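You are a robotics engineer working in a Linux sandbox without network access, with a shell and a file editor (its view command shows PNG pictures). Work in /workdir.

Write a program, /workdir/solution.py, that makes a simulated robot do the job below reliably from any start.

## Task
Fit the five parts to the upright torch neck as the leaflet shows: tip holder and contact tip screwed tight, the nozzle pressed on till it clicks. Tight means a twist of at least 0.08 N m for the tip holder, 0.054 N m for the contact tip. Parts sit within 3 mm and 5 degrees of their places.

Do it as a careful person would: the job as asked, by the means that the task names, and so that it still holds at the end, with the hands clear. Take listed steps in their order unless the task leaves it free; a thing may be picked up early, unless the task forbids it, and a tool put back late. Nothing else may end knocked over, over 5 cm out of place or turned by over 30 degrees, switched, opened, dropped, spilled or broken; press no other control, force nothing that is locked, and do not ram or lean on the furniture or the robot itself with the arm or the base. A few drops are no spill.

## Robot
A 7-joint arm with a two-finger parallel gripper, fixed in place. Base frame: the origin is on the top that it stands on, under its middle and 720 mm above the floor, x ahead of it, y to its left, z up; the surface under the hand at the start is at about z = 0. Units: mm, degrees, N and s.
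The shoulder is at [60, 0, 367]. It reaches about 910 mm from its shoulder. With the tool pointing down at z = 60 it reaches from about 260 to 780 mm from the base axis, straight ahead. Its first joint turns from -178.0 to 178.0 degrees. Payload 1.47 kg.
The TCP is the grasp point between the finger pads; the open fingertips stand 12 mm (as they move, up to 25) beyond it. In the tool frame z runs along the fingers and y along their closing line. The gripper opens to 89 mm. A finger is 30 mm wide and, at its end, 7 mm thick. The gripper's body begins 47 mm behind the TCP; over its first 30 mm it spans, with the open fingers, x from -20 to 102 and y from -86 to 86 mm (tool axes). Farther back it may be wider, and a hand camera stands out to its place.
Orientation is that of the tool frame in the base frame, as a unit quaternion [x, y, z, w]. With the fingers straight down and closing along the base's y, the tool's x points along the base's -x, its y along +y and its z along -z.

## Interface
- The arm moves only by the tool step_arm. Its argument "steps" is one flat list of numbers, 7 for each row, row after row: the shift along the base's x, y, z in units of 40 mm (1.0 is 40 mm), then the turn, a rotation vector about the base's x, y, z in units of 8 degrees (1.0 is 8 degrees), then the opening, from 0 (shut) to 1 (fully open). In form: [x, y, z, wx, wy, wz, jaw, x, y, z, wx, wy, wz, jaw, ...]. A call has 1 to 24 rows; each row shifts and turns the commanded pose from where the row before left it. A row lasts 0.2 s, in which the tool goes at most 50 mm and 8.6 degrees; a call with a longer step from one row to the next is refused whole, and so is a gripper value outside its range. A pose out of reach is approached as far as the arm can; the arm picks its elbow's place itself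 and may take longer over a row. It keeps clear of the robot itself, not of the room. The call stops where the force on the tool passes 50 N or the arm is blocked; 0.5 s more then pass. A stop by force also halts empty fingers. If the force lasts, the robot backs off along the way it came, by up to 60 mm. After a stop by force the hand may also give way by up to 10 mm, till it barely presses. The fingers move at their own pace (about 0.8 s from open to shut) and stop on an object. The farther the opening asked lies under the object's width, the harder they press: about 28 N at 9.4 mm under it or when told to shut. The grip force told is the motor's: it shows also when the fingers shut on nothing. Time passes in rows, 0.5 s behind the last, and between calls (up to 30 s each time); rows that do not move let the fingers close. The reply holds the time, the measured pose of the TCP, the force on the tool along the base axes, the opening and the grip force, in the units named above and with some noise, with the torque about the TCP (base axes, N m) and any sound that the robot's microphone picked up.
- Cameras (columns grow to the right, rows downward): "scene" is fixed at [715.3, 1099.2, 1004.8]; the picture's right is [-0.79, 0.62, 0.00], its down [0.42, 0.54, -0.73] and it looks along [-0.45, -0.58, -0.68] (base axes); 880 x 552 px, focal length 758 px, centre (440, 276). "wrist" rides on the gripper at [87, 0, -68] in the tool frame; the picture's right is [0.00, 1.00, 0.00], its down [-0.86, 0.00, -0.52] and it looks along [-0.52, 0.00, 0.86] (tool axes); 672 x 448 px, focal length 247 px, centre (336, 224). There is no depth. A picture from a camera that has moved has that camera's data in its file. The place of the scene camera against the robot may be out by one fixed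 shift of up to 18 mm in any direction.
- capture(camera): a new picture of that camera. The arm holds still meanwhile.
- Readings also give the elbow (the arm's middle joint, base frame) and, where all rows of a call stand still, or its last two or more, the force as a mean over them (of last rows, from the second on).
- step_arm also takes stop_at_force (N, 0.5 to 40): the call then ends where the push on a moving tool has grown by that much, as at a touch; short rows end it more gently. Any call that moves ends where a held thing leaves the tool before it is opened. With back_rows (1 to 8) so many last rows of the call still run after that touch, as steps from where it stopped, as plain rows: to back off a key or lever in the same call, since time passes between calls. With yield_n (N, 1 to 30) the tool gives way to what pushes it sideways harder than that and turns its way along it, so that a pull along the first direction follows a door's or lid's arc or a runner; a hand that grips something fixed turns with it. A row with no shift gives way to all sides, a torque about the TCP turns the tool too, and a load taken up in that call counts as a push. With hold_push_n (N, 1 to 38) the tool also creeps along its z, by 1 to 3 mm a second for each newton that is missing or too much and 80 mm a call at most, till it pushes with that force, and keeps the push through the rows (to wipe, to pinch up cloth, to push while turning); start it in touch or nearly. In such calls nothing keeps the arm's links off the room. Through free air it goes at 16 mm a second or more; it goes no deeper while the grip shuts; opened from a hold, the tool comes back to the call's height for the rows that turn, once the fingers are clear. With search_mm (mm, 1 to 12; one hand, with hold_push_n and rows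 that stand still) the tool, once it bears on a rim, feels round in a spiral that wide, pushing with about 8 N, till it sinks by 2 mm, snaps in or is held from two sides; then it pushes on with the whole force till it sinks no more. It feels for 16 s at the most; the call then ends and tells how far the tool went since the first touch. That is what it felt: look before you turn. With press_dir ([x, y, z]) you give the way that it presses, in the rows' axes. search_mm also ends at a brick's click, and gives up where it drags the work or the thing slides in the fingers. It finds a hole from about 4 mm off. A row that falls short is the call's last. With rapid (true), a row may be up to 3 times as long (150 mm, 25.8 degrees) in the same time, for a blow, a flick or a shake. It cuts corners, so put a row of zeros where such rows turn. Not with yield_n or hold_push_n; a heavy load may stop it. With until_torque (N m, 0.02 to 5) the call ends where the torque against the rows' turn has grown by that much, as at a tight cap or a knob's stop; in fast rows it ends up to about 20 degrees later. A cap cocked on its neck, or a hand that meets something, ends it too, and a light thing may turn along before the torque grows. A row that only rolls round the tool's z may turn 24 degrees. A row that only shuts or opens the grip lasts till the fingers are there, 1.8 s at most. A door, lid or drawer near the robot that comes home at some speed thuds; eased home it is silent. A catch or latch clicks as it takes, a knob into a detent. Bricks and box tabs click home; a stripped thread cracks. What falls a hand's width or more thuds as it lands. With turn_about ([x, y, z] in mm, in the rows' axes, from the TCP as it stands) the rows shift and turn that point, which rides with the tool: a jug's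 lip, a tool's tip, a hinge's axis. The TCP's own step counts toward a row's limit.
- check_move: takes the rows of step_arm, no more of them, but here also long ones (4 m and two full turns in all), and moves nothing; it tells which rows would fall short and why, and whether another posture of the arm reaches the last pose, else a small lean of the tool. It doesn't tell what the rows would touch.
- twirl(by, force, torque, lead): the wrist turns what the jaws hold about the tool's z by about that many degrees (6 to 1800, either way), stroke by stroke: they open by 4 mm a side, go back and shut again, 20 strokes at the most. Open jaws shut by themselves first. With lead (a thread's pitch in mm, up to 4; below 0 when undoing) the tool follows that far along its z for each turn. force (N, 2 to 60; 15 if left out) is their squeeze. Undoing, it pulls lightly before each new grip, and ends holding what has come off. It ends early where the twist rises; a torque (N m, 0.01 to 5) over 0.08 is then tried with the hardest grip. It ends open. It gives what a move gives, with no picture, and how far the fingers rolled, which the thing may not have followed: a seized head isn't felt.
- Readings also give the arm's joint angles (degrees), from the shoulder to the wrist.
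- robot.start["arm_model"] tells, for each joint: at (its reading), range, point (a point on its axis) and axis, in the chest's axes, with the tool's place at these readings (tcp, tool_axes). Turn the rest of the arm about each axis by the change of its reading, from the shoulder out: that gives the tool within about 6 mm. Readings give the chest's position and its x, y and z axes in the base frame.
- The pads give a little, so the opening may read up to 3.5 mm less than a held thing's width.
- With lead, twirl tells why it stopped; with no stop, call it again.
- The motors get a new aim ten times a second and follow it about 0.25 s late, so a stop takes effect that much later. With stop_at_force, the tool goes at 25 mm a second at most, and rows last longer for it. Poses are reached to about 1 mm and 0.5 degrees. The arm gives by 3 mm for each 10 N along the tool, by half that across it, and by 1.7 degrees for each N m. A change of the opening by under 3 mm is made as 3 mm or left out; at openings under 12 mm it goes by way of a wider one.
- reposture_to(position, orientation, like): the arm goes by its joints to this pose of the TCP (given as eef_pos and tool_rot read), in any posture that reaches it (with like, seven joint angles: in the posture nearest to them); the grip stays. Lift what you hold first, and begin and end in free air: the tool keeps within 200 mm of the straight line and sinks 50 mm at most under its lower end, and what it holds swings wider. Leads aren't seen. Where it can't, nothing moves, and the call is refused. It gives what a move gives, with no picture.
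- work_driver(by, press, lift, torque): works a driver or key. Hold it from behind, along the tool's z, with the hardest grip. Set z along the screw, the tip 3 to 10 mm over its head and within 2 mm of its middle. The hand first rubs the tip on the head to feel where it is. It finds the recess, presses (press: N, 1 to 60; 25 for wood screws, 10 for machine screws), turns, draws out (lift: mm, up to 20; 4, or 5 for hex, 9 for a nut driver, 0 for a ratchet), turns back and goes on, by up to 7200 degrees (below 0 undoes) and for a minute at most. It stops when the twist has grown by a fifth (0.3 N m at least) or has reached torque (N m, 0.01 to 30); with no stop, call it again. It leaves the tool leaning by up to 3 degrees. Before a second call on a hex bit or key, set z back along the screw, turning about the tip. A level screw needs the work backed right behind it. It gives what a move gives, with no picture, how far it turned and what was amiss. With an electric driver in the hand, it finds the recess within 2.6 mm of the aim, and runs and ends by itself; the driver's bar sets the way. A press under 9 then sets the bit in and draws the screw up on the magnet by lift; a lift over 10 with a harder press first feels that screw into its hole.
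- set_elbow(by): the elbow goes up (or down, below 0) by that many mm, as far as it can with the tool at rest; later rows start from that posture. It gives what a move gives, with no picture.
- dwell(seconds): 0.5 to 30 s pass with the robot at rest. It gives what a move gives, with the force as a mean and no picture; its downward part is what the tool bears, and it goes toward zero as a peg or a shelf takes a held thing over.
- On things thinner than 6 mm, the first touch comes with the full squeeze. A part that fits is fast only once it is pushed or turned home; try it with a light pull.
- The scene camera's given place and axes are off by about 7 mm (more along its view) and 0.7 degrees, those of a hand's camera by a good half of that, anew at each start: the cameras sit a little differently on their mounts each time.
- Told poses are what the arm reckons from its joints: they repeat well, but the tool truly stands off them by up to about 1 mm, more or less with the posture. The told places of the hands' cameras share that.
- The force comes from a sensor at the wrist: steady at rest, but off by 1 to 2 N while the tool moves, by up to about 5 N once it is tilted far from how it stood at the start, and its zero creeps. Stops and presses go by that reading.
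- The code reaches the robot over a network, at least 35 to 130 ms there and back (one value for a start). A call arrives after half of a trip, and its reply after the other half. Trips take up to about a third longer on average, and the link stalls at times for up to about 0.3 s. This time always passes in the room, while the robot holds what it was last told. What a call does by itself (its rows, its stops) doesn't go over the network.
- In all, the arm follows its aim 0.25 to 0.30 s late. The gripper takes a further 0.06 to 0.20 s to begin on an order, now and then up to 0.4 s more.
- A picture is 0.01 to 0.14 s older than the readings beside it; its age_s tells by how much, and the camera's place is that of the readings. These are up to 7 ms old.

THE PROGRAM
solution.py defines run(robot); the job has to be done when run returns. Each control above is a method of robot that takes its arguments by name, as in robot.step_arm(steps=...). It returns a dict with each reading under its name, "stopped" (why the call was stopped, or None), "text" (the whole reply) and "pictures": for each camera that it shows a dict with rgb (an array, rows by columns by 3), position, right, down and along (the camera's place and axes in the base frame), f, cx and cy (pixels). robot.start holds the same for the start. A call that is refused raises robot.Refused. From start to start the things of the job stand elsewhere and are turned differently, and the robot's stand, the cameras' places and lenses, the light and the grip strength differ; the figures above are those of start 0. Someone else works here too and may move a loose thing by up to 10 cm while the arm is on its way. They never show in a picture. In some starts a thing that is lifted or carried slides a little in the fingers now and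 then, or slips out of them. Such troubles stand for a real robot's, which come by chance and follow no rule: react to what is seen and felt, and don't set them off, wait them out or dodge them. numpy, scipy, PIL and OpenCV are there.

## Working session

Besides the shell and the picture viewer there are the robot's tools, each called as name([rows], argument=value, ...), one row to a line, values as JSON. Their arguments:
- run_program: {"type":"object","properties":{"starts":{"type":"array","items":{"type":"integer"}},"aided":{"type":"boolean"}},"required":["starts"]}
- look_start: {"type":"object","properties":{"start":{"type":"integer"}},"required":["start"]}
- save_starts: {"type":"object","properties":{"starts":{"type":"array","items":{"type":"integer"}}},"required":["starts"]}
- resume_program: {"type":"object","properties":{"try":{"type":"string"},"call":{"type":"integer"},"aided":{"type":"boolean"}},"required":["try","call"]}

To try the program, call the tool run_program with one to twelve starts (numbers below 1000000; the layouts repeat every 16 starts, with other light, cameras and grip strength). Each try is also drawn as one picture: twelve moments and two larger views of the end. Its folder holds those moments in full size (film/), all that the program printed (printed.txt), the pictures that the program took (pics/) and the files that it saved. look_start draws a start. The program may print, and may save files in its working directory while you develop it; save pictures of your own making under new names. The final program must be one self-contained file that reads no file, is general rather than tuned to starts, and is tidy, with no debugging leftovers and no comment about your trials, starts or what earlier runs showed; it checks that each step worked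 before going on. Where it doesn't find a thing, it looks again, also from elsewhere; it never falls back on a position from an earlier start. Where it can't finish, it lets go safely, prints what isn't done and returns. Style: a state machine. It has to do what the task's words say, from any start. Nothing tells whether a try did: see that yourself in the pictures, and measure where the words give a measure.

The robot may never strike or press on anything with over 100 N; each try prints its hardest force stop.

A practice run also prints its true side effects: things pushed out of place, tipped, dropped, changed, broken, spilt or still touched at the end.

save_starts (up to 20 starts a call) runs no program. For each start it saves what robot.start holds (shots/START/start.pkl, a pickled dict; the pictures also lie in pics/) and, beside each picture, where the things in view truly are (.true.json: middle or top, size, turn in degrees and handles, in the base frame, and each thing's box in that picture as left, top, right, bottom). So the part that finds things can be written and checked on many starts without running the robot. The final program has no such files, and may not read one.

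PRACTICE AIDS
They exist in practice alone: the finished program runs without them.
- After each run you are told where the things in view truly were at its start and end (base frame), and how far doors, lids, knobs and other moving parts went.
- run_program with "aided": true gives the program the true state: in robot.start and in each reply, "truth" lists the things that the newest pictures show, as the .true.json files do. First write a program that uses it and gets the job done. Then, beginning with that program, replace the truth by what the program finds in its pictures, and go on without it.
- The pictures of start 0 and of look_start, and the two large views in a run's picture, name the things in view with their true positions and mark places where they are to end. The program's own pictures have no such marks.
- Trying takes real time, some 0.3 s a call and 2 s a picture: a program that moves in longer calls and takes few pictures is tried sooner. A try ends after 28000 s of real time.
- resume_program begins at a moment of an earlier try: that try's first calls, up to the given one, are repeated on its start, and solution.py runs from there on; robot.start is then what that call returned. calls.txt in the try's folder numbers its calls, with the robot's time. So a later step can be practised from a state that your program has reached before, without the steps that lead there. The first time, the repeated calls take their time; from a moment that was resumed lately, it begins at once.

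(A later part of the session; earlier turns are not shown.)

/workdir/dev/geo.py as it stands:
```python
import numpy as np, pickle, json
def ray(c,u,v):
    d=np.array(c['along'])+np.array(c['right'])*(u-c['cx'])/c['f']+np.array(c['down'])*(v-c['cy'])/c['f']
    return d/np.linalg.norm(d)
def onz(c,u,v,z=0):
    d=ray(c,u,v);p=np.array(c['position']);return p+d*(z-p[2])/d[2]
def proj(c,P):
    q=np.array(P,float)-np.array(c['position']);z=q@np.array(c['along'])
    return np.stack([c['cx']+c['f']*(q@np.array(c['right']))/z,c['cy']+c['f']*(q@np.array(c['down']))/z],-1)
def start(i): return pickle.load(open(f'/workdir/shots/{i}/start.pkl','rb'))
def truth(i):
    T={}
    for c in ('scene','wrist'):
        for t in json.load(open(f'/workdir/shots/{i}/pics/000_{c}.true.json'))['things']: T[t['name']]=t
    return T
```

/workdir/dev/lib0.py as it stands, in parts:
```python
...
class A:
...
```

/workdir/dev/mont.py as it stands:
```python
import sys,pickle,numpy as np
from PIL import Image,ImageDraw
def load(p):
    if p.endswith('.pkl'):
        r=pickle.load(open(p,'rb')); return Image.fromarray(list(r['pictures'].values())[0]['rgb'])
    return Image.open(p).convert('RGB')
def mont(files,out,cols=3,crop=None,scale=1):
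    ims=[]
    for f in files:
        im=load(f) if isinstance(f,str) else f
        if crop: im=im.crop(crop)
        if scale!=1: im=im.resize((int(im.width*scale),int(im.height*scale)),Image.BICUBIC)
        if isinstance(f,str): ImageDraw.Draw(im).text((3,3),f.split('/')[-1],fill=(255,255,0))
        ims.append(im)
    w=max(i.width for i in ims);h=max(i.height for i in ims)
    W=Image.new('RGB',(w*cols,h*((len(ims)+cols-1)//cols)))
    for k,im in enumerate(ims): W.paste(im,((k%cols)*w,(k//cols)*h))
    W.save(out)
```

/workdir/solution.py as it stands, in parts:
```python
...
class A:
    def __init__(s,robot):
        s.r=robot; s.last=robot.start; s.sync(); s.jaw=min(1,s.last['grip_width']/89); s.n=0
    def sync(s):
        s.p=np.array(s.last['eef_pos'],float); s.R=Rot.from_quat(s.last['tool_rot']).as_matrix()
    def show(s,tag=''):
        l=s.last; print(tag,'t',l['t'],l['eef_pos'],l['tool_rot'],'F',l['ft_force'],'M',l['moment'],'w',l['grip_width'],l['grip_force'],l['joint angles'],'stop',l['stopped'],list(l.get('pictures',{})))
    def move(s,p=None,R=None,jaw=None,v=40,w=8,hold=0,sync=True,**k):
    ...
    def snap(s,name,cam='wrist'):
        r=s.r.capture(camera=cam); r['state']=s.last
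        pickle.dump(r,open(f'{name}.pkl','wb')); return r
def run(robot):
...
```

View /tmp/a.png

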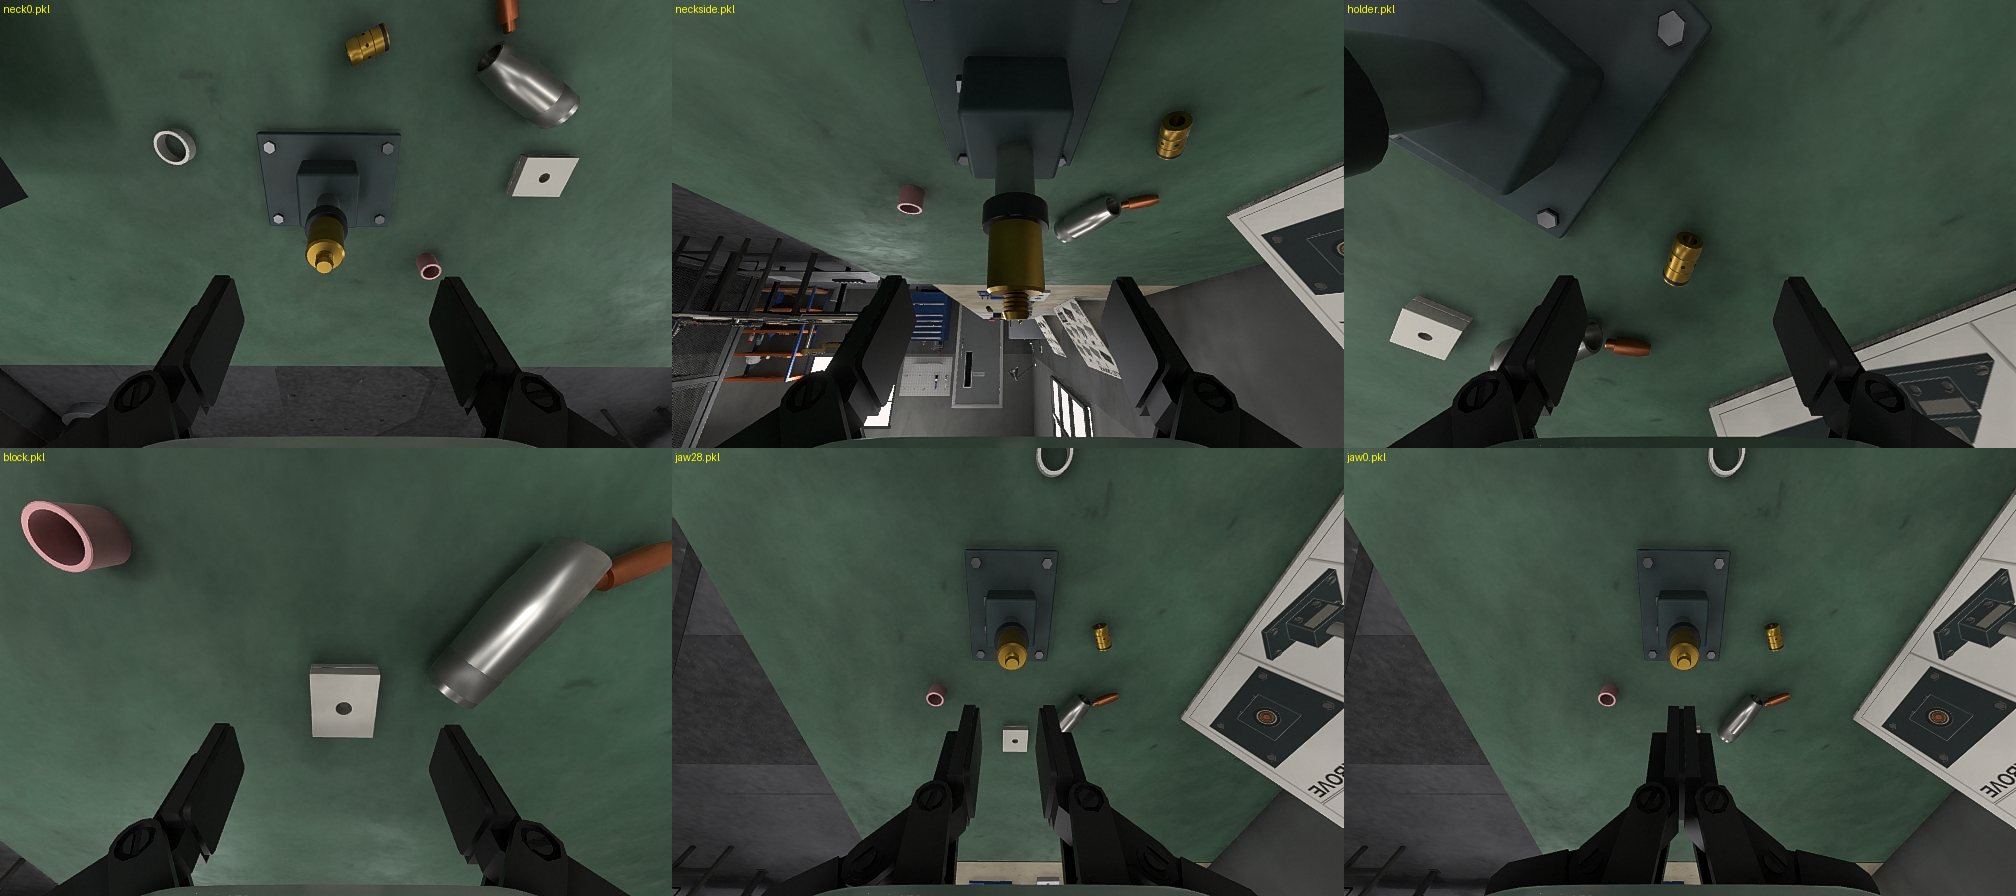

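View /tmp/b.png

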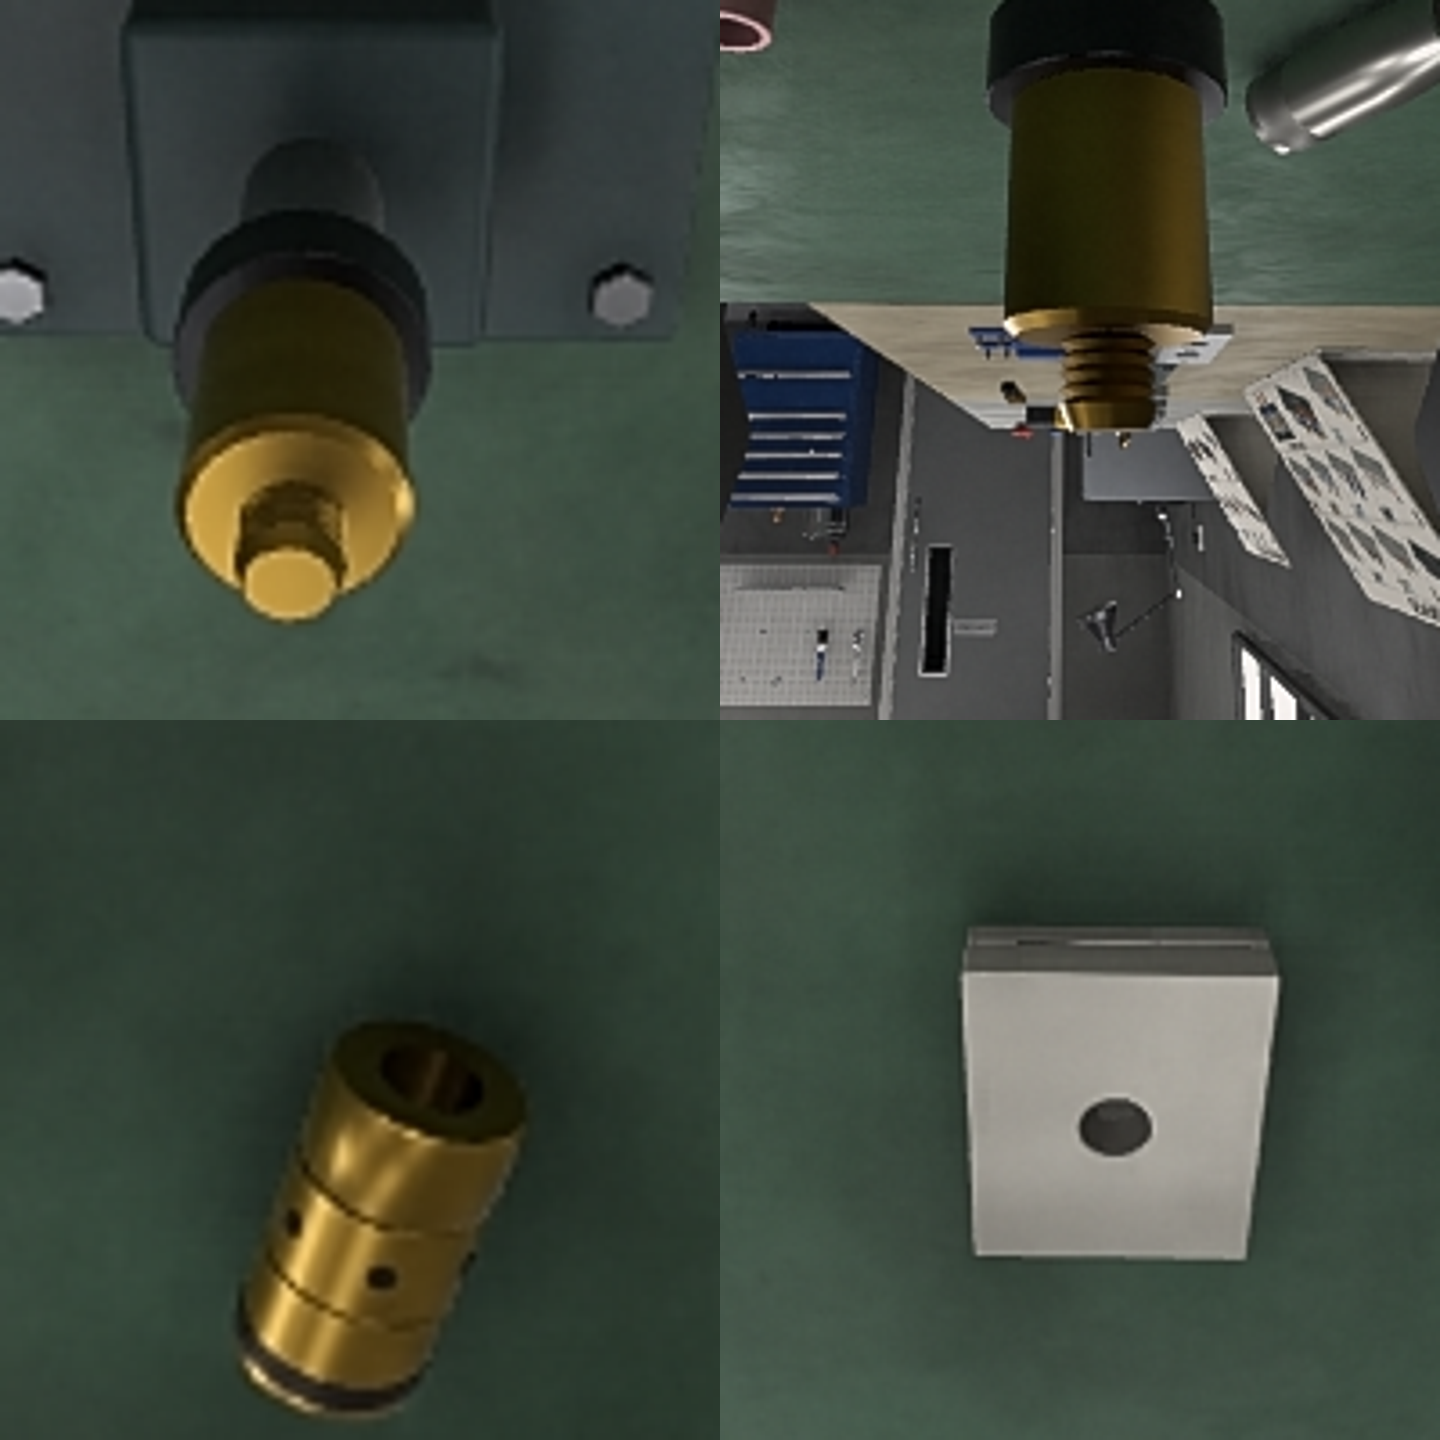

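```bash
cd /workdir/dev && cat > k0.py <<'E'
from geo import *
from scipy.spatial.transform import Rotation as Rot
np.set_printoptions(precision=2,suppress=True,linewidth=200)
for i in (0,3,9):
    d=start(i);m=d['arm_model']
    P=np.array(m['point']);A=np.array(m['axis']);tcp=np.array(m['tcp']);T=np.array(m['tool_axes']).T
    for j in range(7):
        R=Rot.from_rotvec(-np.radians(m['at'][j])*A[j]/np.linalg.norm(A[j])).as_matrix()
        P[j+1:]=(P[j+1:]-P[j])@R.T+P[j];A[j+1:]=A[j+1:]@R.T;tcp=R@(tcp-P[j])+P[j];T=R@T
    print(np.c_[P,A],tcp,T,m['range'],sep='\n')
E
python3 k0.py
cat > k1.py <<'E'
from geo import *
from mont import *
ims=[]
for i in range(16):
    c=start(i)['pictures']['scene'];im=Image.fromarray(c['rgb']);D=ImageDraw.Draw(im)
    B=np.array([[135,220,100],[-140,220,100],[-140,-110,100],[135,-110,100],[135,220,100],[135,220,70]])
    D.line([tuple(p) for p in proj(c,B)],fill=(255,255,0))
    D.line([tuple(p) for p in proj(c,[[-85,165,100],[-85,165,500]])],fill=(255,0,0))
    L=truth(i).get('leaflet')
    if L:
        a=np.radians(L['yaw']);u=np.array([np.cos(a),np.sin(a),0]);v=np.array([-u[1],u[0],0]);C=np.array(L['centre'][:2]+[0])
        B=[C+u*210*s+v*96*t for s,t in ((1,1),(1,-1),(-1,-1),(-1,1),(1,1))]
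        D.line([tuple(p) for p in proj(c,B)],fill=(0,255,255))
        B=[C+u*210*s+v*t+[0,0,z] for s,t,z in ((1,-96,0),(1,45,265),(-1,45,265),(-1,-96,0))]
        D.line([tuple(p) for p in proj(c,B)],fill=(255,0,255))
    ims.append(im)
mont([ims[i] for i in (1,3,4,8,11,12)],'/tmp/a.png',3,scale=.75)
E
python3 k1.py
```

```text
[[ 60.     0.     0.     0.     0.     1.  ]
 [ 60.     0.     0.     0.     1.     0.  ]
 [ 60.02   0.   293.01  -0.    -0.     1.  ]
 [112.49   0.04 293.08   0.     1.     0.  ]
 [ 34.96  -0.02 635.64  -0.    -0.     1.  ]
 [ 34.96  -0.02 635.64   0.     1.     0.  ]
 [-41.01  -0.01 732.65  -0.    -0.     1.  ]]
[-41.07  -0.06 882.45]
[[-1.  0. -0.]
 [-0. -1. -0.]
 [-0. -0.  1.]]
[[-175.0, 175.0], [-116.0, 118.0], [-175.0, 175.0], [-3.0, 181.0], [-175.0, 175.0], [-95.0, 178.0], [-175.0, 175.0]]
[[ 60.     0.     0.     0.     0.     1.  ]
 [ 60.     0.     0.    -0.     1.     0.  ]
 [ 60.03   0.   292.97   0.     0.     1.  ]
 [112.55  -0.01 293.    -0.     1.    -0.  ]
 [ 35.02   0.04 635.51   0.     0.     1.  ]
 [ 35.02   0.04 635.51  -0.     1.    -0.  ]
 [-40.94  -0.   732.55   0.     0.     1.  ]]
[-40.93   0.01 882.35]
[[-1.  0.  0.]
 [-0. -1.  0.]
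 [ 0.  0.  1.]]
[[-175.0, 175.0], [-116.0, 118.0], [-175.0, 175.0], [-3.0, 181.0], [-175.0, 175.0], [-95.0, 178.0], [-175.0, 175.0]]
[[ 60.     0.     0.     0.     0.     1.  ]
 [ 60.     0.     0.    -0.     1.     0.  ]
 [ 60.01  -0.   293.05  -0.     0.     1.  ]
 [112.47   0.04 293.05  -0.     1.     0.  ]
 [ 34.93  -0.01 635.62   0.    -0.     1.  ]
 [ 34.93  -0.01 635.62  -0.     1.     0.  ]
 [-41.04  -0.08 732.69  -0.    -0.     1.  ]]
[-41.11  -0.11 882.49]
[[-1.  0. -0.]
 [-0. -1. -0.]
 [-0. -0.  1.]]
[[-175.0, 175.0], [-116.0, 118.0], [-175.0, 175.0], [-3.0, 181.0], [-175.0, 175.0], [-95.0, 178.0], [-175.0, 175.0]]
```

View /tmp/a.png

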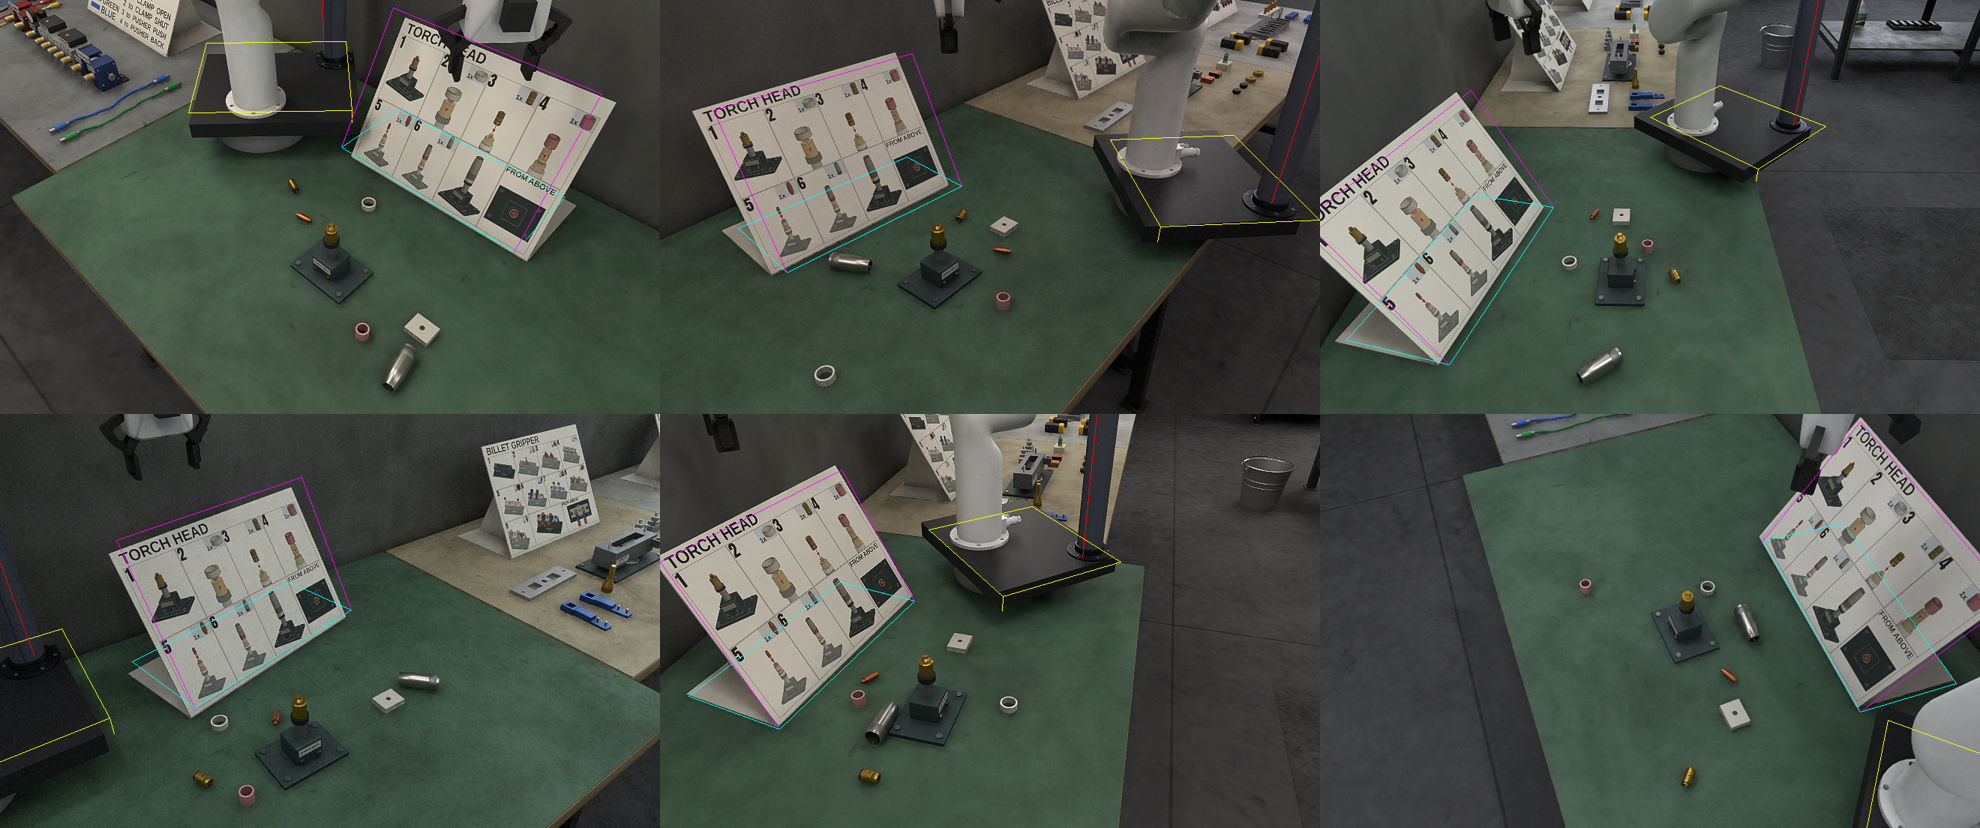

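```bash
cd /workdir/dev && cat > c0.py <<'E'
from geo import *
from mont import *
import cv2
np.set_printoptions(precision=2,suppress=True,linewidth=200)
rows=[]
for i in range(16):
  for cam in ('scene','wrist'):
    c=start(i)['pictures'][cam];rgb=c['rgb'].astype(np.float32)
    L=np.log(cv2.GaussianBlur(rgb,(0,0),0.8)+4)
    a=L[...,0]-L[...,1];b=L[...,2]-L[...,1]
    g=(a<-0.2)&(b<-0.08)&(rgb[...,1]>40)
    a0,b0,l0=np.median(a[g]),np.median(b[g]),np.median(L[...,1][g])
    hp=rgb[...,1]-cv2.GaussianBlur(rgb[...,1],(0,0),1.5)
    s=f'{i} {cam} tab {a0:.2f} {b0:.2f} {np.exp(l0):.0f} sd {1.48*np.median(abs(a[g]-a0)):.3f} {1.48*np.median(abs(b[g]-b0)):.3f} noise {1.48*np.median(abs(hp[g])):.1f}'
    for t in json.load(open(f'/workdir/shots/{i}/pics/000_{cam}.true.json'))['things']:
        if t['name']=='leaflet':continue
        l,tp,r,bt=t['box'];sl=np.s_[tp:bt+1,l:r+1]
        m=(a[sl]-a0)>0.25
        if m.sum()>5: s+=f" |{t['name'].split()[1][:4]} {np.median(a[sl][m])-a0:.2f} {np.median(b[sl][m])-b0:.2f} {np.percentile(L[...,1][sl][m],70)-l0:.2f}"
    print(s)
  ims=[]
  c=start(i)['pictures']['scene']
  for t in json.load(open(f'/workdir/shots/{i}/pics/000_scene.true.json'))['things']:
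        if t['name']=='leaflet':continue
        l,tp,r,bt=t['box'];x,y=(l+r)//2,(tp+bt)//2
        ims.append(Image.fromarray(c['rgb']).crop((x-32,y-32,x+32,y+32)))
  rows+=ims+[Image.new('RGB',(64,64))]*(5-len(ims))
mont(rows,'/tmp/a.png',15,scale=2)
E
python3 c0.py
```

```text
0 scene tab -0.29 -0.17 86 sd 0.024 0.016 noise 1.3 |ring 0.27 0.14 0.38 |diff 0.55 0.17 0.10 |hold 0.45 -0.53 0.19 |tip 0.63 -0.19 -0.40 |nozz 0.28 0.12 0.07
0 wrist tab -0.24 -0.17 93 sd 0.015 0.009 noise 1.1 |diff 0.48 0.14 -0.00 |hold 0.46 -0.63 0.06 |tip 0.71 -0.23 -0.17 |nozz 0.26 0.13 0.51
1 scene tab -0.23 -0.23 88 sd 0.025 0.015 noise 1.1 |ring 0.26 0.14 0.40 |diff 0.55 0.18 0.03 |hold 0.46 -0.61 -0.16 |tip 0.65 -0.23 0.09 |nozz 0.27 0.14 0.46
1 wrist tab -0.22 -0.22 86 sd 0.016 0.014 noise 2.3 |ring 0.26 0.14 0.49 |diff 0.48 0.14 0.06 |hold 0.45 -0.66 -0.06 |tip 0.63 -0.18 0.05 |nozz 0.26 0.14 0.44
2 scene tab -0.26 -0.20 103 sd 0.022 0.015 noise 2.0 |ring 0.26 0.15 0.68 |diff 0.53 0.19 0.10 |hold 0.41 -0.60 0.26 |tip 0.73 -0.22 -0.27 |nozz 0.26 0.11 0.04Traceback (most recent call last):
  File "/workdir/dev/c0.py", line 17, in <module>
    l,tp,r,bt=t['box'];sl=np.s_[tp:bt+1,l:r+1]
              ~^^^^^^^
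KeyError: 'box'
```

View /tmp/a.png

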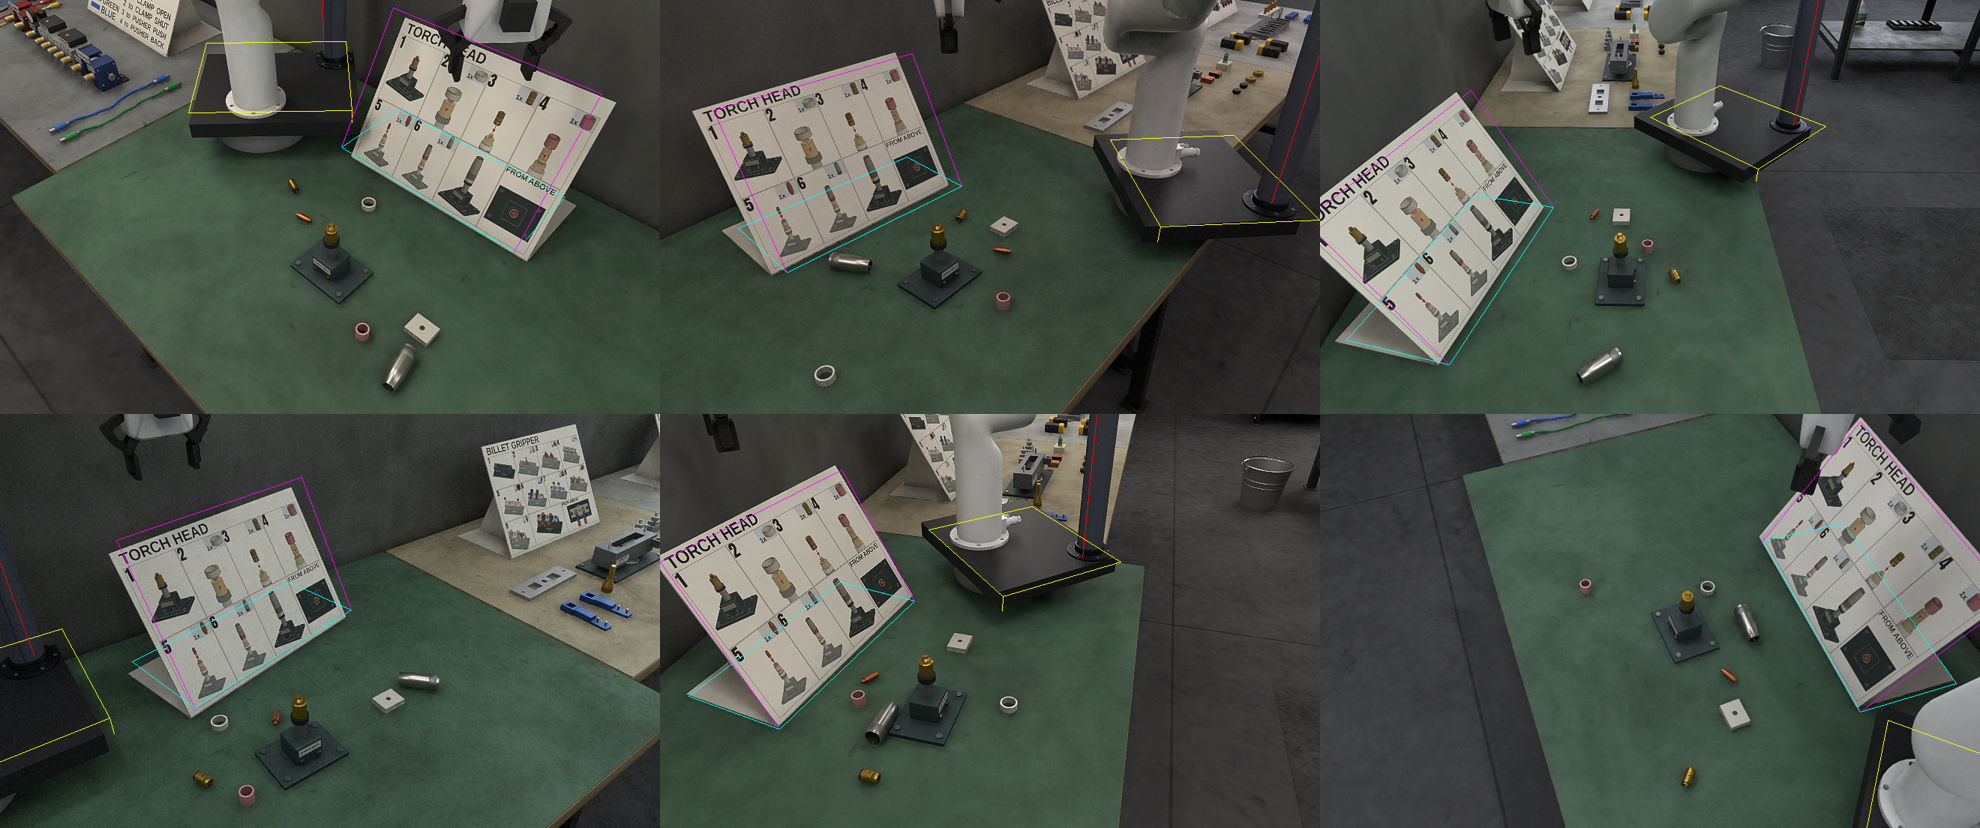

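```bash
cd /workdir/dev && sed -i "s/if t\['name'\]=='leaflet':continue/if t['name']=='leaflet' or 'box' not in t:continue/" c0.py && python3 c0.py | cut -c1-200
```

```text
0 scene tab -0.29 -0.17 86 sd 0.024 0.016 noise 1.3 |ring 0.27 0.14 0.38 |diff 0.55 0.17 0.10 |hold 0.45 -0.53 0.19 |tip 0.63 -0.19 -0.40 |nozz 0.28 0.12 0.07
0 wrist tab -0.24 -0.17 93 sd 0.015 0.009 noise 1.1 |diff 0.48 0.14 -0.00 |hold 0.46 -0.63 0.06 |tip 0.71 -0.23 -0.17 |nozz 0.26 0.13 0.51
1 scene tab -0.23 -0.23 88 sd 0.025 0.015 noise 1.1 |ring 0.26 0.14 0.40 |diff 0.55 0.18 0.03 |hold 0.46 -0.61 -0.16 |tip 0.65 -0.23 0.09 |nozz 0.27 0.14 0.46
1 wrist tab -0.22 -0.22 86 sd 0.016 0.014 noise 2.3 |ring 0.26 0.14 0.49 |diff 0.48 0.14 0.06 |hold 0.45 -0.66 -0.06 |tip 0.63 -0.18 0.05 |nozz 0.26 0.14 0.44
2 scene tab -0.26 -0.20 103 sd 0.022 0.015 noise 2.0 |ring 0.26 0.15 0.68 |diff 0.53 0.19 0.10 |hold 0.41 -0.60 0.26 |tip 0.73 -0.22 -0.27 |nozz 0.26 0.11 0.04
2 wrist tab -0.24 -0.20 87 sd 0.018 0.012 noise 1.3 |ring 0.25 0.13 0.28 |diff 0.48 0.16 0.14 |hold 0.45 -0.59 0.09 |nozz 0.25 0.12 0.32
3 scene tab -0.23 -0.23 74 sd 0.020 0.015 noise 1.5 |ring 0.27 0.15 0.60 |diff 0.58 0.18 -0.06 |hold 0.46 -0.47 0.02 |tip 0.71 -0.22 -0.05 |nozz 0.28 0.14 0.58
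3 wrist tab -0.23 -0.19 87 sd 0.024 0.015 noise 1.6 |ring 0.26 0.13 -0.07 |diff 0.52 0.17 0.05 |hold 0.44 -0.61 0.35 |tip 0.65 -0.19 0.10 |nozz 0.26 0.12 0.48
4 scene tab -0.26 -0.20 87 sd 0.019 0.015 noise 1.2 |ring 0.26 0.12 0.53 |diff 0.53 0.15 -0.02 |hold 0.44 -0.55 0.16 |tip 0.62 -0.12 -0.05 |nozz 0.27 0.14 0.71
4 wrist tab -0.23 -0.20 87 sd 0.021 0.010 noise 0.9 |ring 0.25 0.12 0.13 |diff 0.49 0.17 0.08 |hold 0.45 -0.58 0.20 |tip 0.67 -0.19 -0.05 |nozz 0.26 0.11 0.19
5 scene tab -0.26 -0.21 84 sd 0.023 0.015 noise 1.5 |ring 0.27 0.14 0.61 |diff 0.56 0.18 -0.03 |hold 0.46 -0.58 -0.01 |tip 0.73 -0.22 -0.25 |nozz 0.29 0.11 0.09
5 wrist tab -0.23 -0.20 91 sd 0.020 0.014 noise 1.8 |ring 0.26 0.13 0.37 |diff 0.51 0.16 0.09 |hold 0.43 -0.53 0.30 |tip 0.69 -0.21 -0.28 |nozz 0.26 0.12 0.38
6 scene tab -0.24 -0.19 91 sd 0.021 0.014 noise 1.8 |ring 0.26 0.15 0.68 |diff 0.54 0.17 0.10 |hold 0.46 -0.61 0.03 |tip 0.71 -0.23 -0.38 |nozz 0.27 0.14 0.52
6 wrist tab -0.26 -0.17 91 sd 0.019 0.011 noise 1.3 |ring 0.25 0.14 0.57 |diff 0.54 0.15 -0.10 |hold 0.43 -0.56 0.27 |tip 0.70 -0.28 -0.44 |nozz 0.26 0.10 0.12
7 scene tab -0.28 -0.20 92 sd 0.022 0.016 noise 1.2 |ring 0.26 0.13 0.50 |diff 0.54 0.16 0.02 |hold 0.46 -0.54 -0.02 |tip 0.71 -0.20 -0.17 |nozz 0.27 0.13 0.45
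7 wrist tab -0.24 -0.17 95 sd 0.014 0.009 noise 0.9 |diff 0.45 0.15 0.16 |hold 0.45 -0.58 0.16 |tip 0.60 -0.16 -0.02 |nozz 0.25 0.13 0.57
8 scene tab -0.29 -0.20 82 sd 0.030 0.024 noise 2.4 |ring 0.27 0.14 0.55 |diff 0.57 0.17 -0.03 |hold 0.47 -0.70 -0.07 |tip 0.69 -0.18 -0.23 |nozz 0.27 0.14 0.74
8 wrist tab -0.24 -0.18 87 sd 0.017 0.011 noise 1.2 |diff 0.45 0.12 0.15 |hold 0.39 -0.46 0.30 |tip 0.55 -0.15 0.17 |nozz 0.26 0.13 -1.52
9 scene tab -0.23 -0.20 90 sd 0.018 0.012 noise 1.6 |ring 0.26 0.15 0.27 |diff 0.48 0.16 -0.24 |hold 0.44 -0.62 0.01 |tip 0.73 -0.25 -0.32 |nozz 0.26 0.14 0.48
9 wrist tab -0.23 -0.18 91 sd 0.016 0.013 noise 2.1 |diff 0.49 0.13 -0.06 |hold 0.45 -0.58 0.16 |tip 0.59 -0.14 0.02 |nozz 0.26 0.12 0.49
10 scene tab -0.25 -0.20 85 sd 0.022 0.015 noise 1.8 |ring 0.26 0.14 0.49 |diff 0.53 0.18 0.04 |hold 0.43 -0.57 0.31 |tip 0.67 -0.18 -0.00 |nozz 0.26 0.13 0.27
10 wrist tab -0.23 -0.21 83 sd 0.024 0.016 noise 1.3 |ring 0.26 0.15 0.54 |diff 0.51 0.16 0.14 |hold 0.43 -0.46 0.29 |tip 0.57 -0.13 0.07 |nozz 0.26 0.13 0.29
11 scene tab -0.24 -0.22 84 sd 0.020 0.013 noise 1.1 |ring 0.26 0.14 0.49 |diff 0.57 0.17 -0.12 |hold 0.47 -0.70 0.10 |tip 0.72 -0.20 -0.04 |nozz 0.28 0.14 0.32
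11 wrist tab -0.25 -0.16 88 sd 0.020 0.013 noise 1.0 |diff 0.49 0.15 0.11 |hold 0.41 -0.54 0.31 |tip 0.65 -0.19 0.03 |nozz 0.26 0.13 0.50
12 scene tab -0.26 -0.17 88 sd 0.018 0.012 noise 1.3 |ring 0.26 0.13 0.44 |diff 0.51 0.16 0.12 |hold 0.45 -0.61 0.16 |tip 0.70 -0.22 -0.02 |nozz 0.26 0.13 0.53
12 wrist tab -0.22 -0.21 80 sd 0.017 0.013 noise 1.9 |ring 0.26 0.13 0.37 |diff 0.47 0.13 0.07 |hold 0.44 -0.55 0.19 |tip 0.64 -0.17 -0.09 |nozz 0.27 0.12 0.41
13 scene tab -0.27 -0.21 82 sd 0.021 0.013 noise 1.2 |ring 0.26 0.14 0.65 |diff 0.52 0.16 0.03 |hold 0.45 -0.53 0.00 |tip 0.65 -0.17 0.18 |nozz 0.28 0.14 0.59
13 wrist tab -0.25 -0.20 87 sd 0.020 0.013 noise 1.0 |diff 0.47 0.14 0.01 |hold 0.41 -0.58 0.36 |tip 0.60 -0.16 -0.01 |nozz 0.26 0.12 0.32
14 scene tab -0.23 -0.21 86 sd 0.021 0.018 noise 2.0 |ring 0.26 0.14 0.51 |diff 0.55 0.16 0.00 |hold 0.45 -0.56 0.28 |tip 0.67 -0.19 0.06 |nozz 0.26 0.15 0.54
14 wrist tab -0.26 -0.19 86 sd 0.019 0.012 noise 1.1 |diff 0.49 0.15 0.16 |hold 0.44 -0.56 0.31 |tip 0.58 -0.14 0.05 |nozz 0.26 0.13 0.46
15 scene tab -0.25 -0.20 84 sd 0.023 0.020 noise 1.5 |ring 0.26 0.14 0.41 |diff 0.58 0.17 -0.12 |hold 0.46 -0.52 0.08 |tip 0.70 -0.24 -0.10 |nozz 0.28 0.12 0.05
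15 wrist tab -0.22 -0.22 86 sd 0.013 0.012 noise 1.1 |diff 0.50 0.13 -0.06 |hold 0.43 -0.55 0.31 |tip 0.61 -0.18 -0.08 |nozz 0.38 -0.31 0.16
```

```bash
cd /workdir/dev && cat > lib1.py <<'E'
import numpy as np, pickle, time
from scipy.spatial.transform import Rotation as Rot
np.set_printoptions(precision=2,suppress=True,linewidth=200)
def rz(a): return Rot.from_euler('z',a,degrees=True).as_matrix()
def ry(a): return Rot.from_euler('y',a,degrees=True).as_matrix()
def rx(a): return Rot.from_euler('x',a,degrees=True).as_matrix()
DOWN=np.diag([-1.,1,-1])
def tool(yaw,tilt=0):
    "camera looks toward heading yaw; tilt>0 raises the camera"
    return rz(yaw)@DOWN@ry(tilt)
JP=np.array([[60,0,367],[60,0,367],[60,0,660],[112.5,0,660],[35,0,1002.5],[35,0,1002.5],[-41,0,1099.5],[-41,0,1249.3]])
LO=np.array([-175,-116,-175,-3,-175,-95,-175.]);HI=np.array([175,118,175,181,175,178,175.])
def fk(q):
    q=np.radians(np.atleast_2d(q));n=len(q);R=np.tile(np.eye(3),(n,1,1));p=np.tile(JP[0],(n,1))
    Rs=np.empty((n,8,3,3));ps=np.empty((n,8,3))
    for j in range(7):
        c,s=np.cos(q[:,j])[:,None],np.sin(q[:,j])[:,None]
        a,b=(0,1) if j%2==0 else (2,0)
        A,B=R[:,:,a].copy(),R[:,:,b].copy();R[:,:,a]=c*A+s*B;R[:,:,b]=c*B-s*A
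        Rs[:,j]=R;ps[:,j]=p;p=p+R@(JP[j+1]-JP[j])
    Rs[:,7]=R*[-1,-1,1];ps[:,7]=p
    return ps,Rs
def ik(p,R,q,w=np.array([1,1,3,1,1,1,1.]),it=40):
    q=np.array(np.atleast_2d(q),float)
    for _ in range(it):
        ps,Rs=fk(q);ax=np.stack([Rs[:,j,:,2 if j%2==0 else 1] for j in range(7)],1)
        J=np.concatenate([np.cross(ax,ps[:,7:]-ps[:,:7])/300,ax],2).transpose(0,2,1)/w
        e=np.c_[(p-ps[:,7])/300,Rot.from_matrix(R@Rs[:,7].transpose(0,2,1)).as_rotvec()]
        err=np.linalg.norm(e,axis=1)
        if err.max()<1e-4:break
        d=(J.transpose(0,2,1)@np.linalg.solve(J@J.transpose(0,2,1)+np.eye(6)*(1e-4+.02*err**2)[:,None,None],e[...,None]))[...,0]/w
        q+=np.degrees(d*np.minimum(1,.5/np.maximum(abs(d).max(1),1e-9))[:,None])
    q=(q+180)%360-180;q[:,3]=(q[:,3]+90)%360-90
    return q,(err<1e-3)&(q>LO+3).all(1)&(q<HI-3).all(1)
def best(p,R,q0):
    az=np.degrees(np.arctan2(p[1],p[0]-60));S=[]
    for q5,q6 in ((0,60),(70,70),(-70,70),(0,-40),(70,-50),(-70,-50)):
        for q7 in (-120,0,120): S.append([az,20,0,110,q5,q6,q7])
    q,ok=ik(p,R,S)
    if not ok.any(): return None
    q=q[ok];c=abs(q[:,2])*2+abs(q[:,4])*.5+abs(q-q0).sum(1)*.1+np.maximum(0,abs(q[:,6])-150)*5+(q[:,5]<0)*30
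    return q[c.argmin()]
class A:
    def __init__(s,robot):
        s.r=robot; s.last=robot.start; s.sync(); s.jaw=min(1,s.last['grip_width']/89)
    @property
    def q(s): return np.array(s.last['joint angles'])
    def sync(s):
        s.p=np.array(s.last['eef_pos'],float); s.R=Rot.from_quat(s.last['tool_rot']).as_matrix()
    def show(s,tag=''):
        l=s.last; Rm=Rot.from_quat(l['tool_rot']).as_matrix()
        extra=[x for x in l['text'].split('\n') if x.split(':')[0] not in ('t','eef_pos','tool_rot','ft_force','moment','grip_width','grip_force','joint angles','elbow','chest position','chest axes',"joints allow a turn about the tool's z of")]
        print(tag,'t',l['t'],l['eef_pos'],'e',np.array(l['eef_pos'])-s.p,np.degrees(Rot.from_matrix(Rm@s.R.T).as_rotvec()),'F',l['ft_force'],'M',l['moment'],'w',l['grip_width'],l['grip_force'],np.round(l['joint angles']).astype(int),l['stopped'] or '',extra or '')
    def move(s,p=None,R=None,jaw=None,v=40,w=8,hold=0,**k):
        p=s.p if p is None else np.array(p,float); R=s.R if R is None else R
        if jaw is not None: s.jaw=jaw/89
        d=p-s.p; rv=np.degrees(Rot.from_matrix(R@s.R.T).as_rotvec())
        n=int(max(1,np.ceil(np.linalg.norm(d)/v),np.ceil(np.linalg.norm(rv)/w)))
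        rows=[list(d/n/40)+list(rv/n/8)+[s.jaw]]*n+[[0]*6+[s.jaw]]*hold
        for i in range(0,len(rows),24):
            s.last=s.r.step_arm(steps=[float(x) for r in rows[i:i+24] for x in r],**k)
            if s.last['stopped']: break
        s.p=p;s.R=R
        if s.last['stopped']: s.sync()
        return s.last
    def swing(s,p,R,q=None):
        p=np.array(p,float)
        if q is None: q=best(p,R,s.q)
        if q is None: print('no ik');return False
        try: s.last=s.r.reposture_to(position=p.tolist(),orientation=Rot.from_matrix(R).as_quat().tolist(),like=q.tolist())
        except s.r.Refused as e: print('refused',e,q);return False
        s.p=p;s.R=R;s.show('swing '+str(np.round(q)));return True
    def snap(s,name,cam='wrist'):
        r=s.r.capture(camera=cam); r['state']=s.last
        pickle.dump(r,open(f'{name}.pkl','wb')); return r
E
cat lib1.py > ../solution.py && cat >> ../solution.py <<'E'
def run(robot):
    a=A(robot)
    N=np.array([155,421,0.])
    az=np.degrees(np.arctan2(421,95))
    for h in (260,150):
        for k in ((-135,-45,45,135) if h==260 else (135,45,-45,-135)):
            a.swing(N+[0,0,h],tool(az+180+k)); a.move(hold=2); a.show(); a.snap(f'cal{h}_{k}')
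    a.snap('s1','scene')
    a.move(N+[0,0,200]);a.show();a.move(hold=3);a.show()
    a.swing([25,532,200],tool(-64)); a.move([25,532,40],hold=2); a.show(); a.snap('tip1')
    a.move([25,532,200]);a.swing([25,532,200],tool(-64+90)); a.move([25,532,70],hold=2); a.show(); a.snap('tip2')
    a.move([25,532,200]);a.swing([72,557,200],tool(152)); a.move([72,557,60],hold=2); a.show(); a.snap('noz1')
    a.move([72,557,200]);a.swing([72,557,200],tool(152+90)); a.move([72,557,60],hold=2); a.show(); a.snap('noz2')
    a.move([72,557,200]);a.swing([49,442,200],tool(113+170)); a.move([49,442,45],hold=2); a.show(); a.snap('hold1')
    a.move([49,442,200]);a.swing([0,390,200],tool(170,-30)); a.show(); a.snap('leaf1');a.snap('s2','scene')
    a.move([-60,390,200],hold=2);a.snap('leaf2');a.move([-40,480,200],hold=2);a.snap('leaf3');a.move([0,390,200])
    a.swing([245,523,200],tool(180)); a.move([245,523,45],hold=2); a.show(); a.snap('diff1')
    a.move([245,523,200]);a.swing([119,285,200],tool(180)); a.move([119,285,60],hold=2); a.show(); a.snap('ring1')
    a.move([119,285,200])
    a.swing([300,400,200],tool(140,60));a.move([300,400,80],hold=2);a.show();a.snap('s3','scene')
    a.swing([300,400,80],tool(140,-30));a.snap('s4','scene')
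E
```

```text
(no output)
```

run_program(starts=[0], aided=true)

```text
start 0: the program ran to its end; ended at 94 s after 68 calls; force stops 0; side effects: none; picture: runs/005_start0/film.png
truly, at the start (base frame, mm): insulating ring middle [119.0, 285.0, 6.0], turned 78.0 degrees; gas diffuser middle [245.0, 523.0, 10.0], turned -129.0 degrees; tip holder middle [49.0, 442.0, 8.0], turned 113.0 degrees; contact tip middle [25.0, 532.0, 6.0], turned 116.0 degrees; gas nozzle middle [72.0, 557.0, 14.0], turned -28.0 degrees
truly, at the end (base frame, mm): insulating ring middle [119.0, 285.0, 6.0], turned 78.0 degrees; gas diffuser middle [245.0, 523.0, 10.0], turned -129.0 degrees; tip holder middle [49.0, 442.0, 8.0], turned 113.0 degrees; contact tip middle [25.0, 532.0, 6.0], turned 116.0 degrees; gas nozzle middle [64.0, 562.0, 14.0], turned 153.0 degrees
. 106.   0.  49.  27.] t 60.9 [71.7, 557.2, 199.6] e [-0.3  0.2 -0.4] [-0.06  0.1   0.1 ] F [0.5, 0.1, -0.3] M [-0.03, 0.07, 0.0] w 88.9 0.0 [ 87  25   2 106  -1  50  27]  
 t 62.8 [71.8, 556.6, 59.6] e [-0.2 -0.4 -0.4] [-0.06  0.1   0.01] F [0.5, 0.4, 0.0] M [-0.06, 0.08, 0.0] w 88.9 0.0 [ 87  41   2 106  -2  33  28]  ['mean force: [0.12, 0.53, -0.38]']
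swing [ 92.   6.  -0. 133.   0.  41. -12.] t 66.0 [49.3, 442.0, 199.7] e [ 0.3  0.  -0.3] [ 0.41 -0.03  0.07] F [0.2, 0.4, 0.1] M [-0.07, 0.04, 0.0] w 88.9 0.1 [ 87   6   4 133  -1  41 -11]  
 t 67.8 [49.5, 441.6, 45.0] e [ 0.5 -0.4  0. ] [-0.07 -0.09 -0.09] F [0.2, 0.4, -0.1] M [-0.05, 0.04, 0.0] w 88.9 0.0 [ 90  30   2 133  -2  17 -10]  ['mean force: [0.09, 0.8, -0.49]']
swing [ 87.  -2.   0. 145.  47.  43.  60.] t 71.6 [0.1, 389.7, 199.4] e [ 0.1 -0.3 -0.6] [-0.11  0.04 -0.19] F [0.7, -0.2, -0.3] M [0.01, 0.13, 0.0] w 88.9 0.0 [ 81  -2   6 145  47  43  60]  
 t 71.6 [0.1, 389.7, 199.4] e [ 0.1 -0.3 -0.6] [-0.11  0.04 -0.19] F [0.7, -0.2, -0.3] M [0.01, 0.13, 0.0] w 88.9 0.0 [ 81  -2   6 145  47  43  60]  
swing [ 71.  24.  -1. 106.   0.  49.  70.] t 78.3 [245.3, 523.4, 199.9] e [ 0.3  0.4 -0.1] [-0.11  0.    0.11] F [0.3, -0.2, -0.5] M [0.03, 0.06, 0.0] w 88.9 0.0 [ 70  25   0 106   0  49  70]  
 t 80.1 [244.8, 523.1, 44.8] e [-0.2  0.1 -0.2] [0.   0.   0.11] F [0.4, 0.3, -0.3] M [-0.05, 0.06, 0.0] w 88.9 0.0 [ 70  43   1 107  -1  31  71]  ['mean force: [0.41, 0.55, -0.69]']
swing [ 78. -23.  -0. 163.  -0.  40.  78.] t 83.8 [119.1, 284.2, 199.9] e [ 0.1 -0.8 -0.1] [ 0.11 -0.    0.11] F [0.2, 0.0, -0.6] M [-0.01, 0.04, 0.0] w 88.9 0.1 [ 78 -23   0 163   0  40  78]  
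 t 85.4 [119.2, 284.5, 64.2] e [ 0.2 -0.5  4.2] [0.   0.   0.11] F [0.3, 0.5, -0.2] M [-0.08, 0.05, 0.01] w 88.9 0.0 [ 77  11   1 164  -1   5  79]  ["out of reach, approached as far as the arm can: row 4 (row 4: the arm would meet the robot's body; short by 4.0 mm and 0.0 degrees)"]
swing [ 81.  33.   0. 105. -48.  86. 146.] t 89.3 [299.7, 400.6, 200.3] e [-0.3  0.6  0.3] [ 0.11  0.17 -0.1 ] F [-0.9, 1.1, 0.9] M [0.01, 0.02, -0.02] w 88.9 0.1 [ 81  33   0 105 -48  86 146]  
 t 91.0 [300.2, 399.8, 79.8] e [ 0.2 -0.2 -0.2] [0.08 0.24 0.02] F [-1.1, 0.9, 1.1] M [0.04, 0.04, 0.0] w 88.9 0.1 [ 81  49  -1 100 -49  78 153]  ['mean force: [-0.74, 1.2, 0.28]']
swing [ 50.  29.  -0. 125.  53.  39.  44.] t 94.1 [300.0, 399.9, 80.6] e [ 0.  -0.1  0.6] [-0.12  0.13  0.1 ] F [1.0, -0.4, -0.1] M [0.03, 0.12, 0.03] w 88.9 0.1 [ 49  29   1 125  52  39  44]
```

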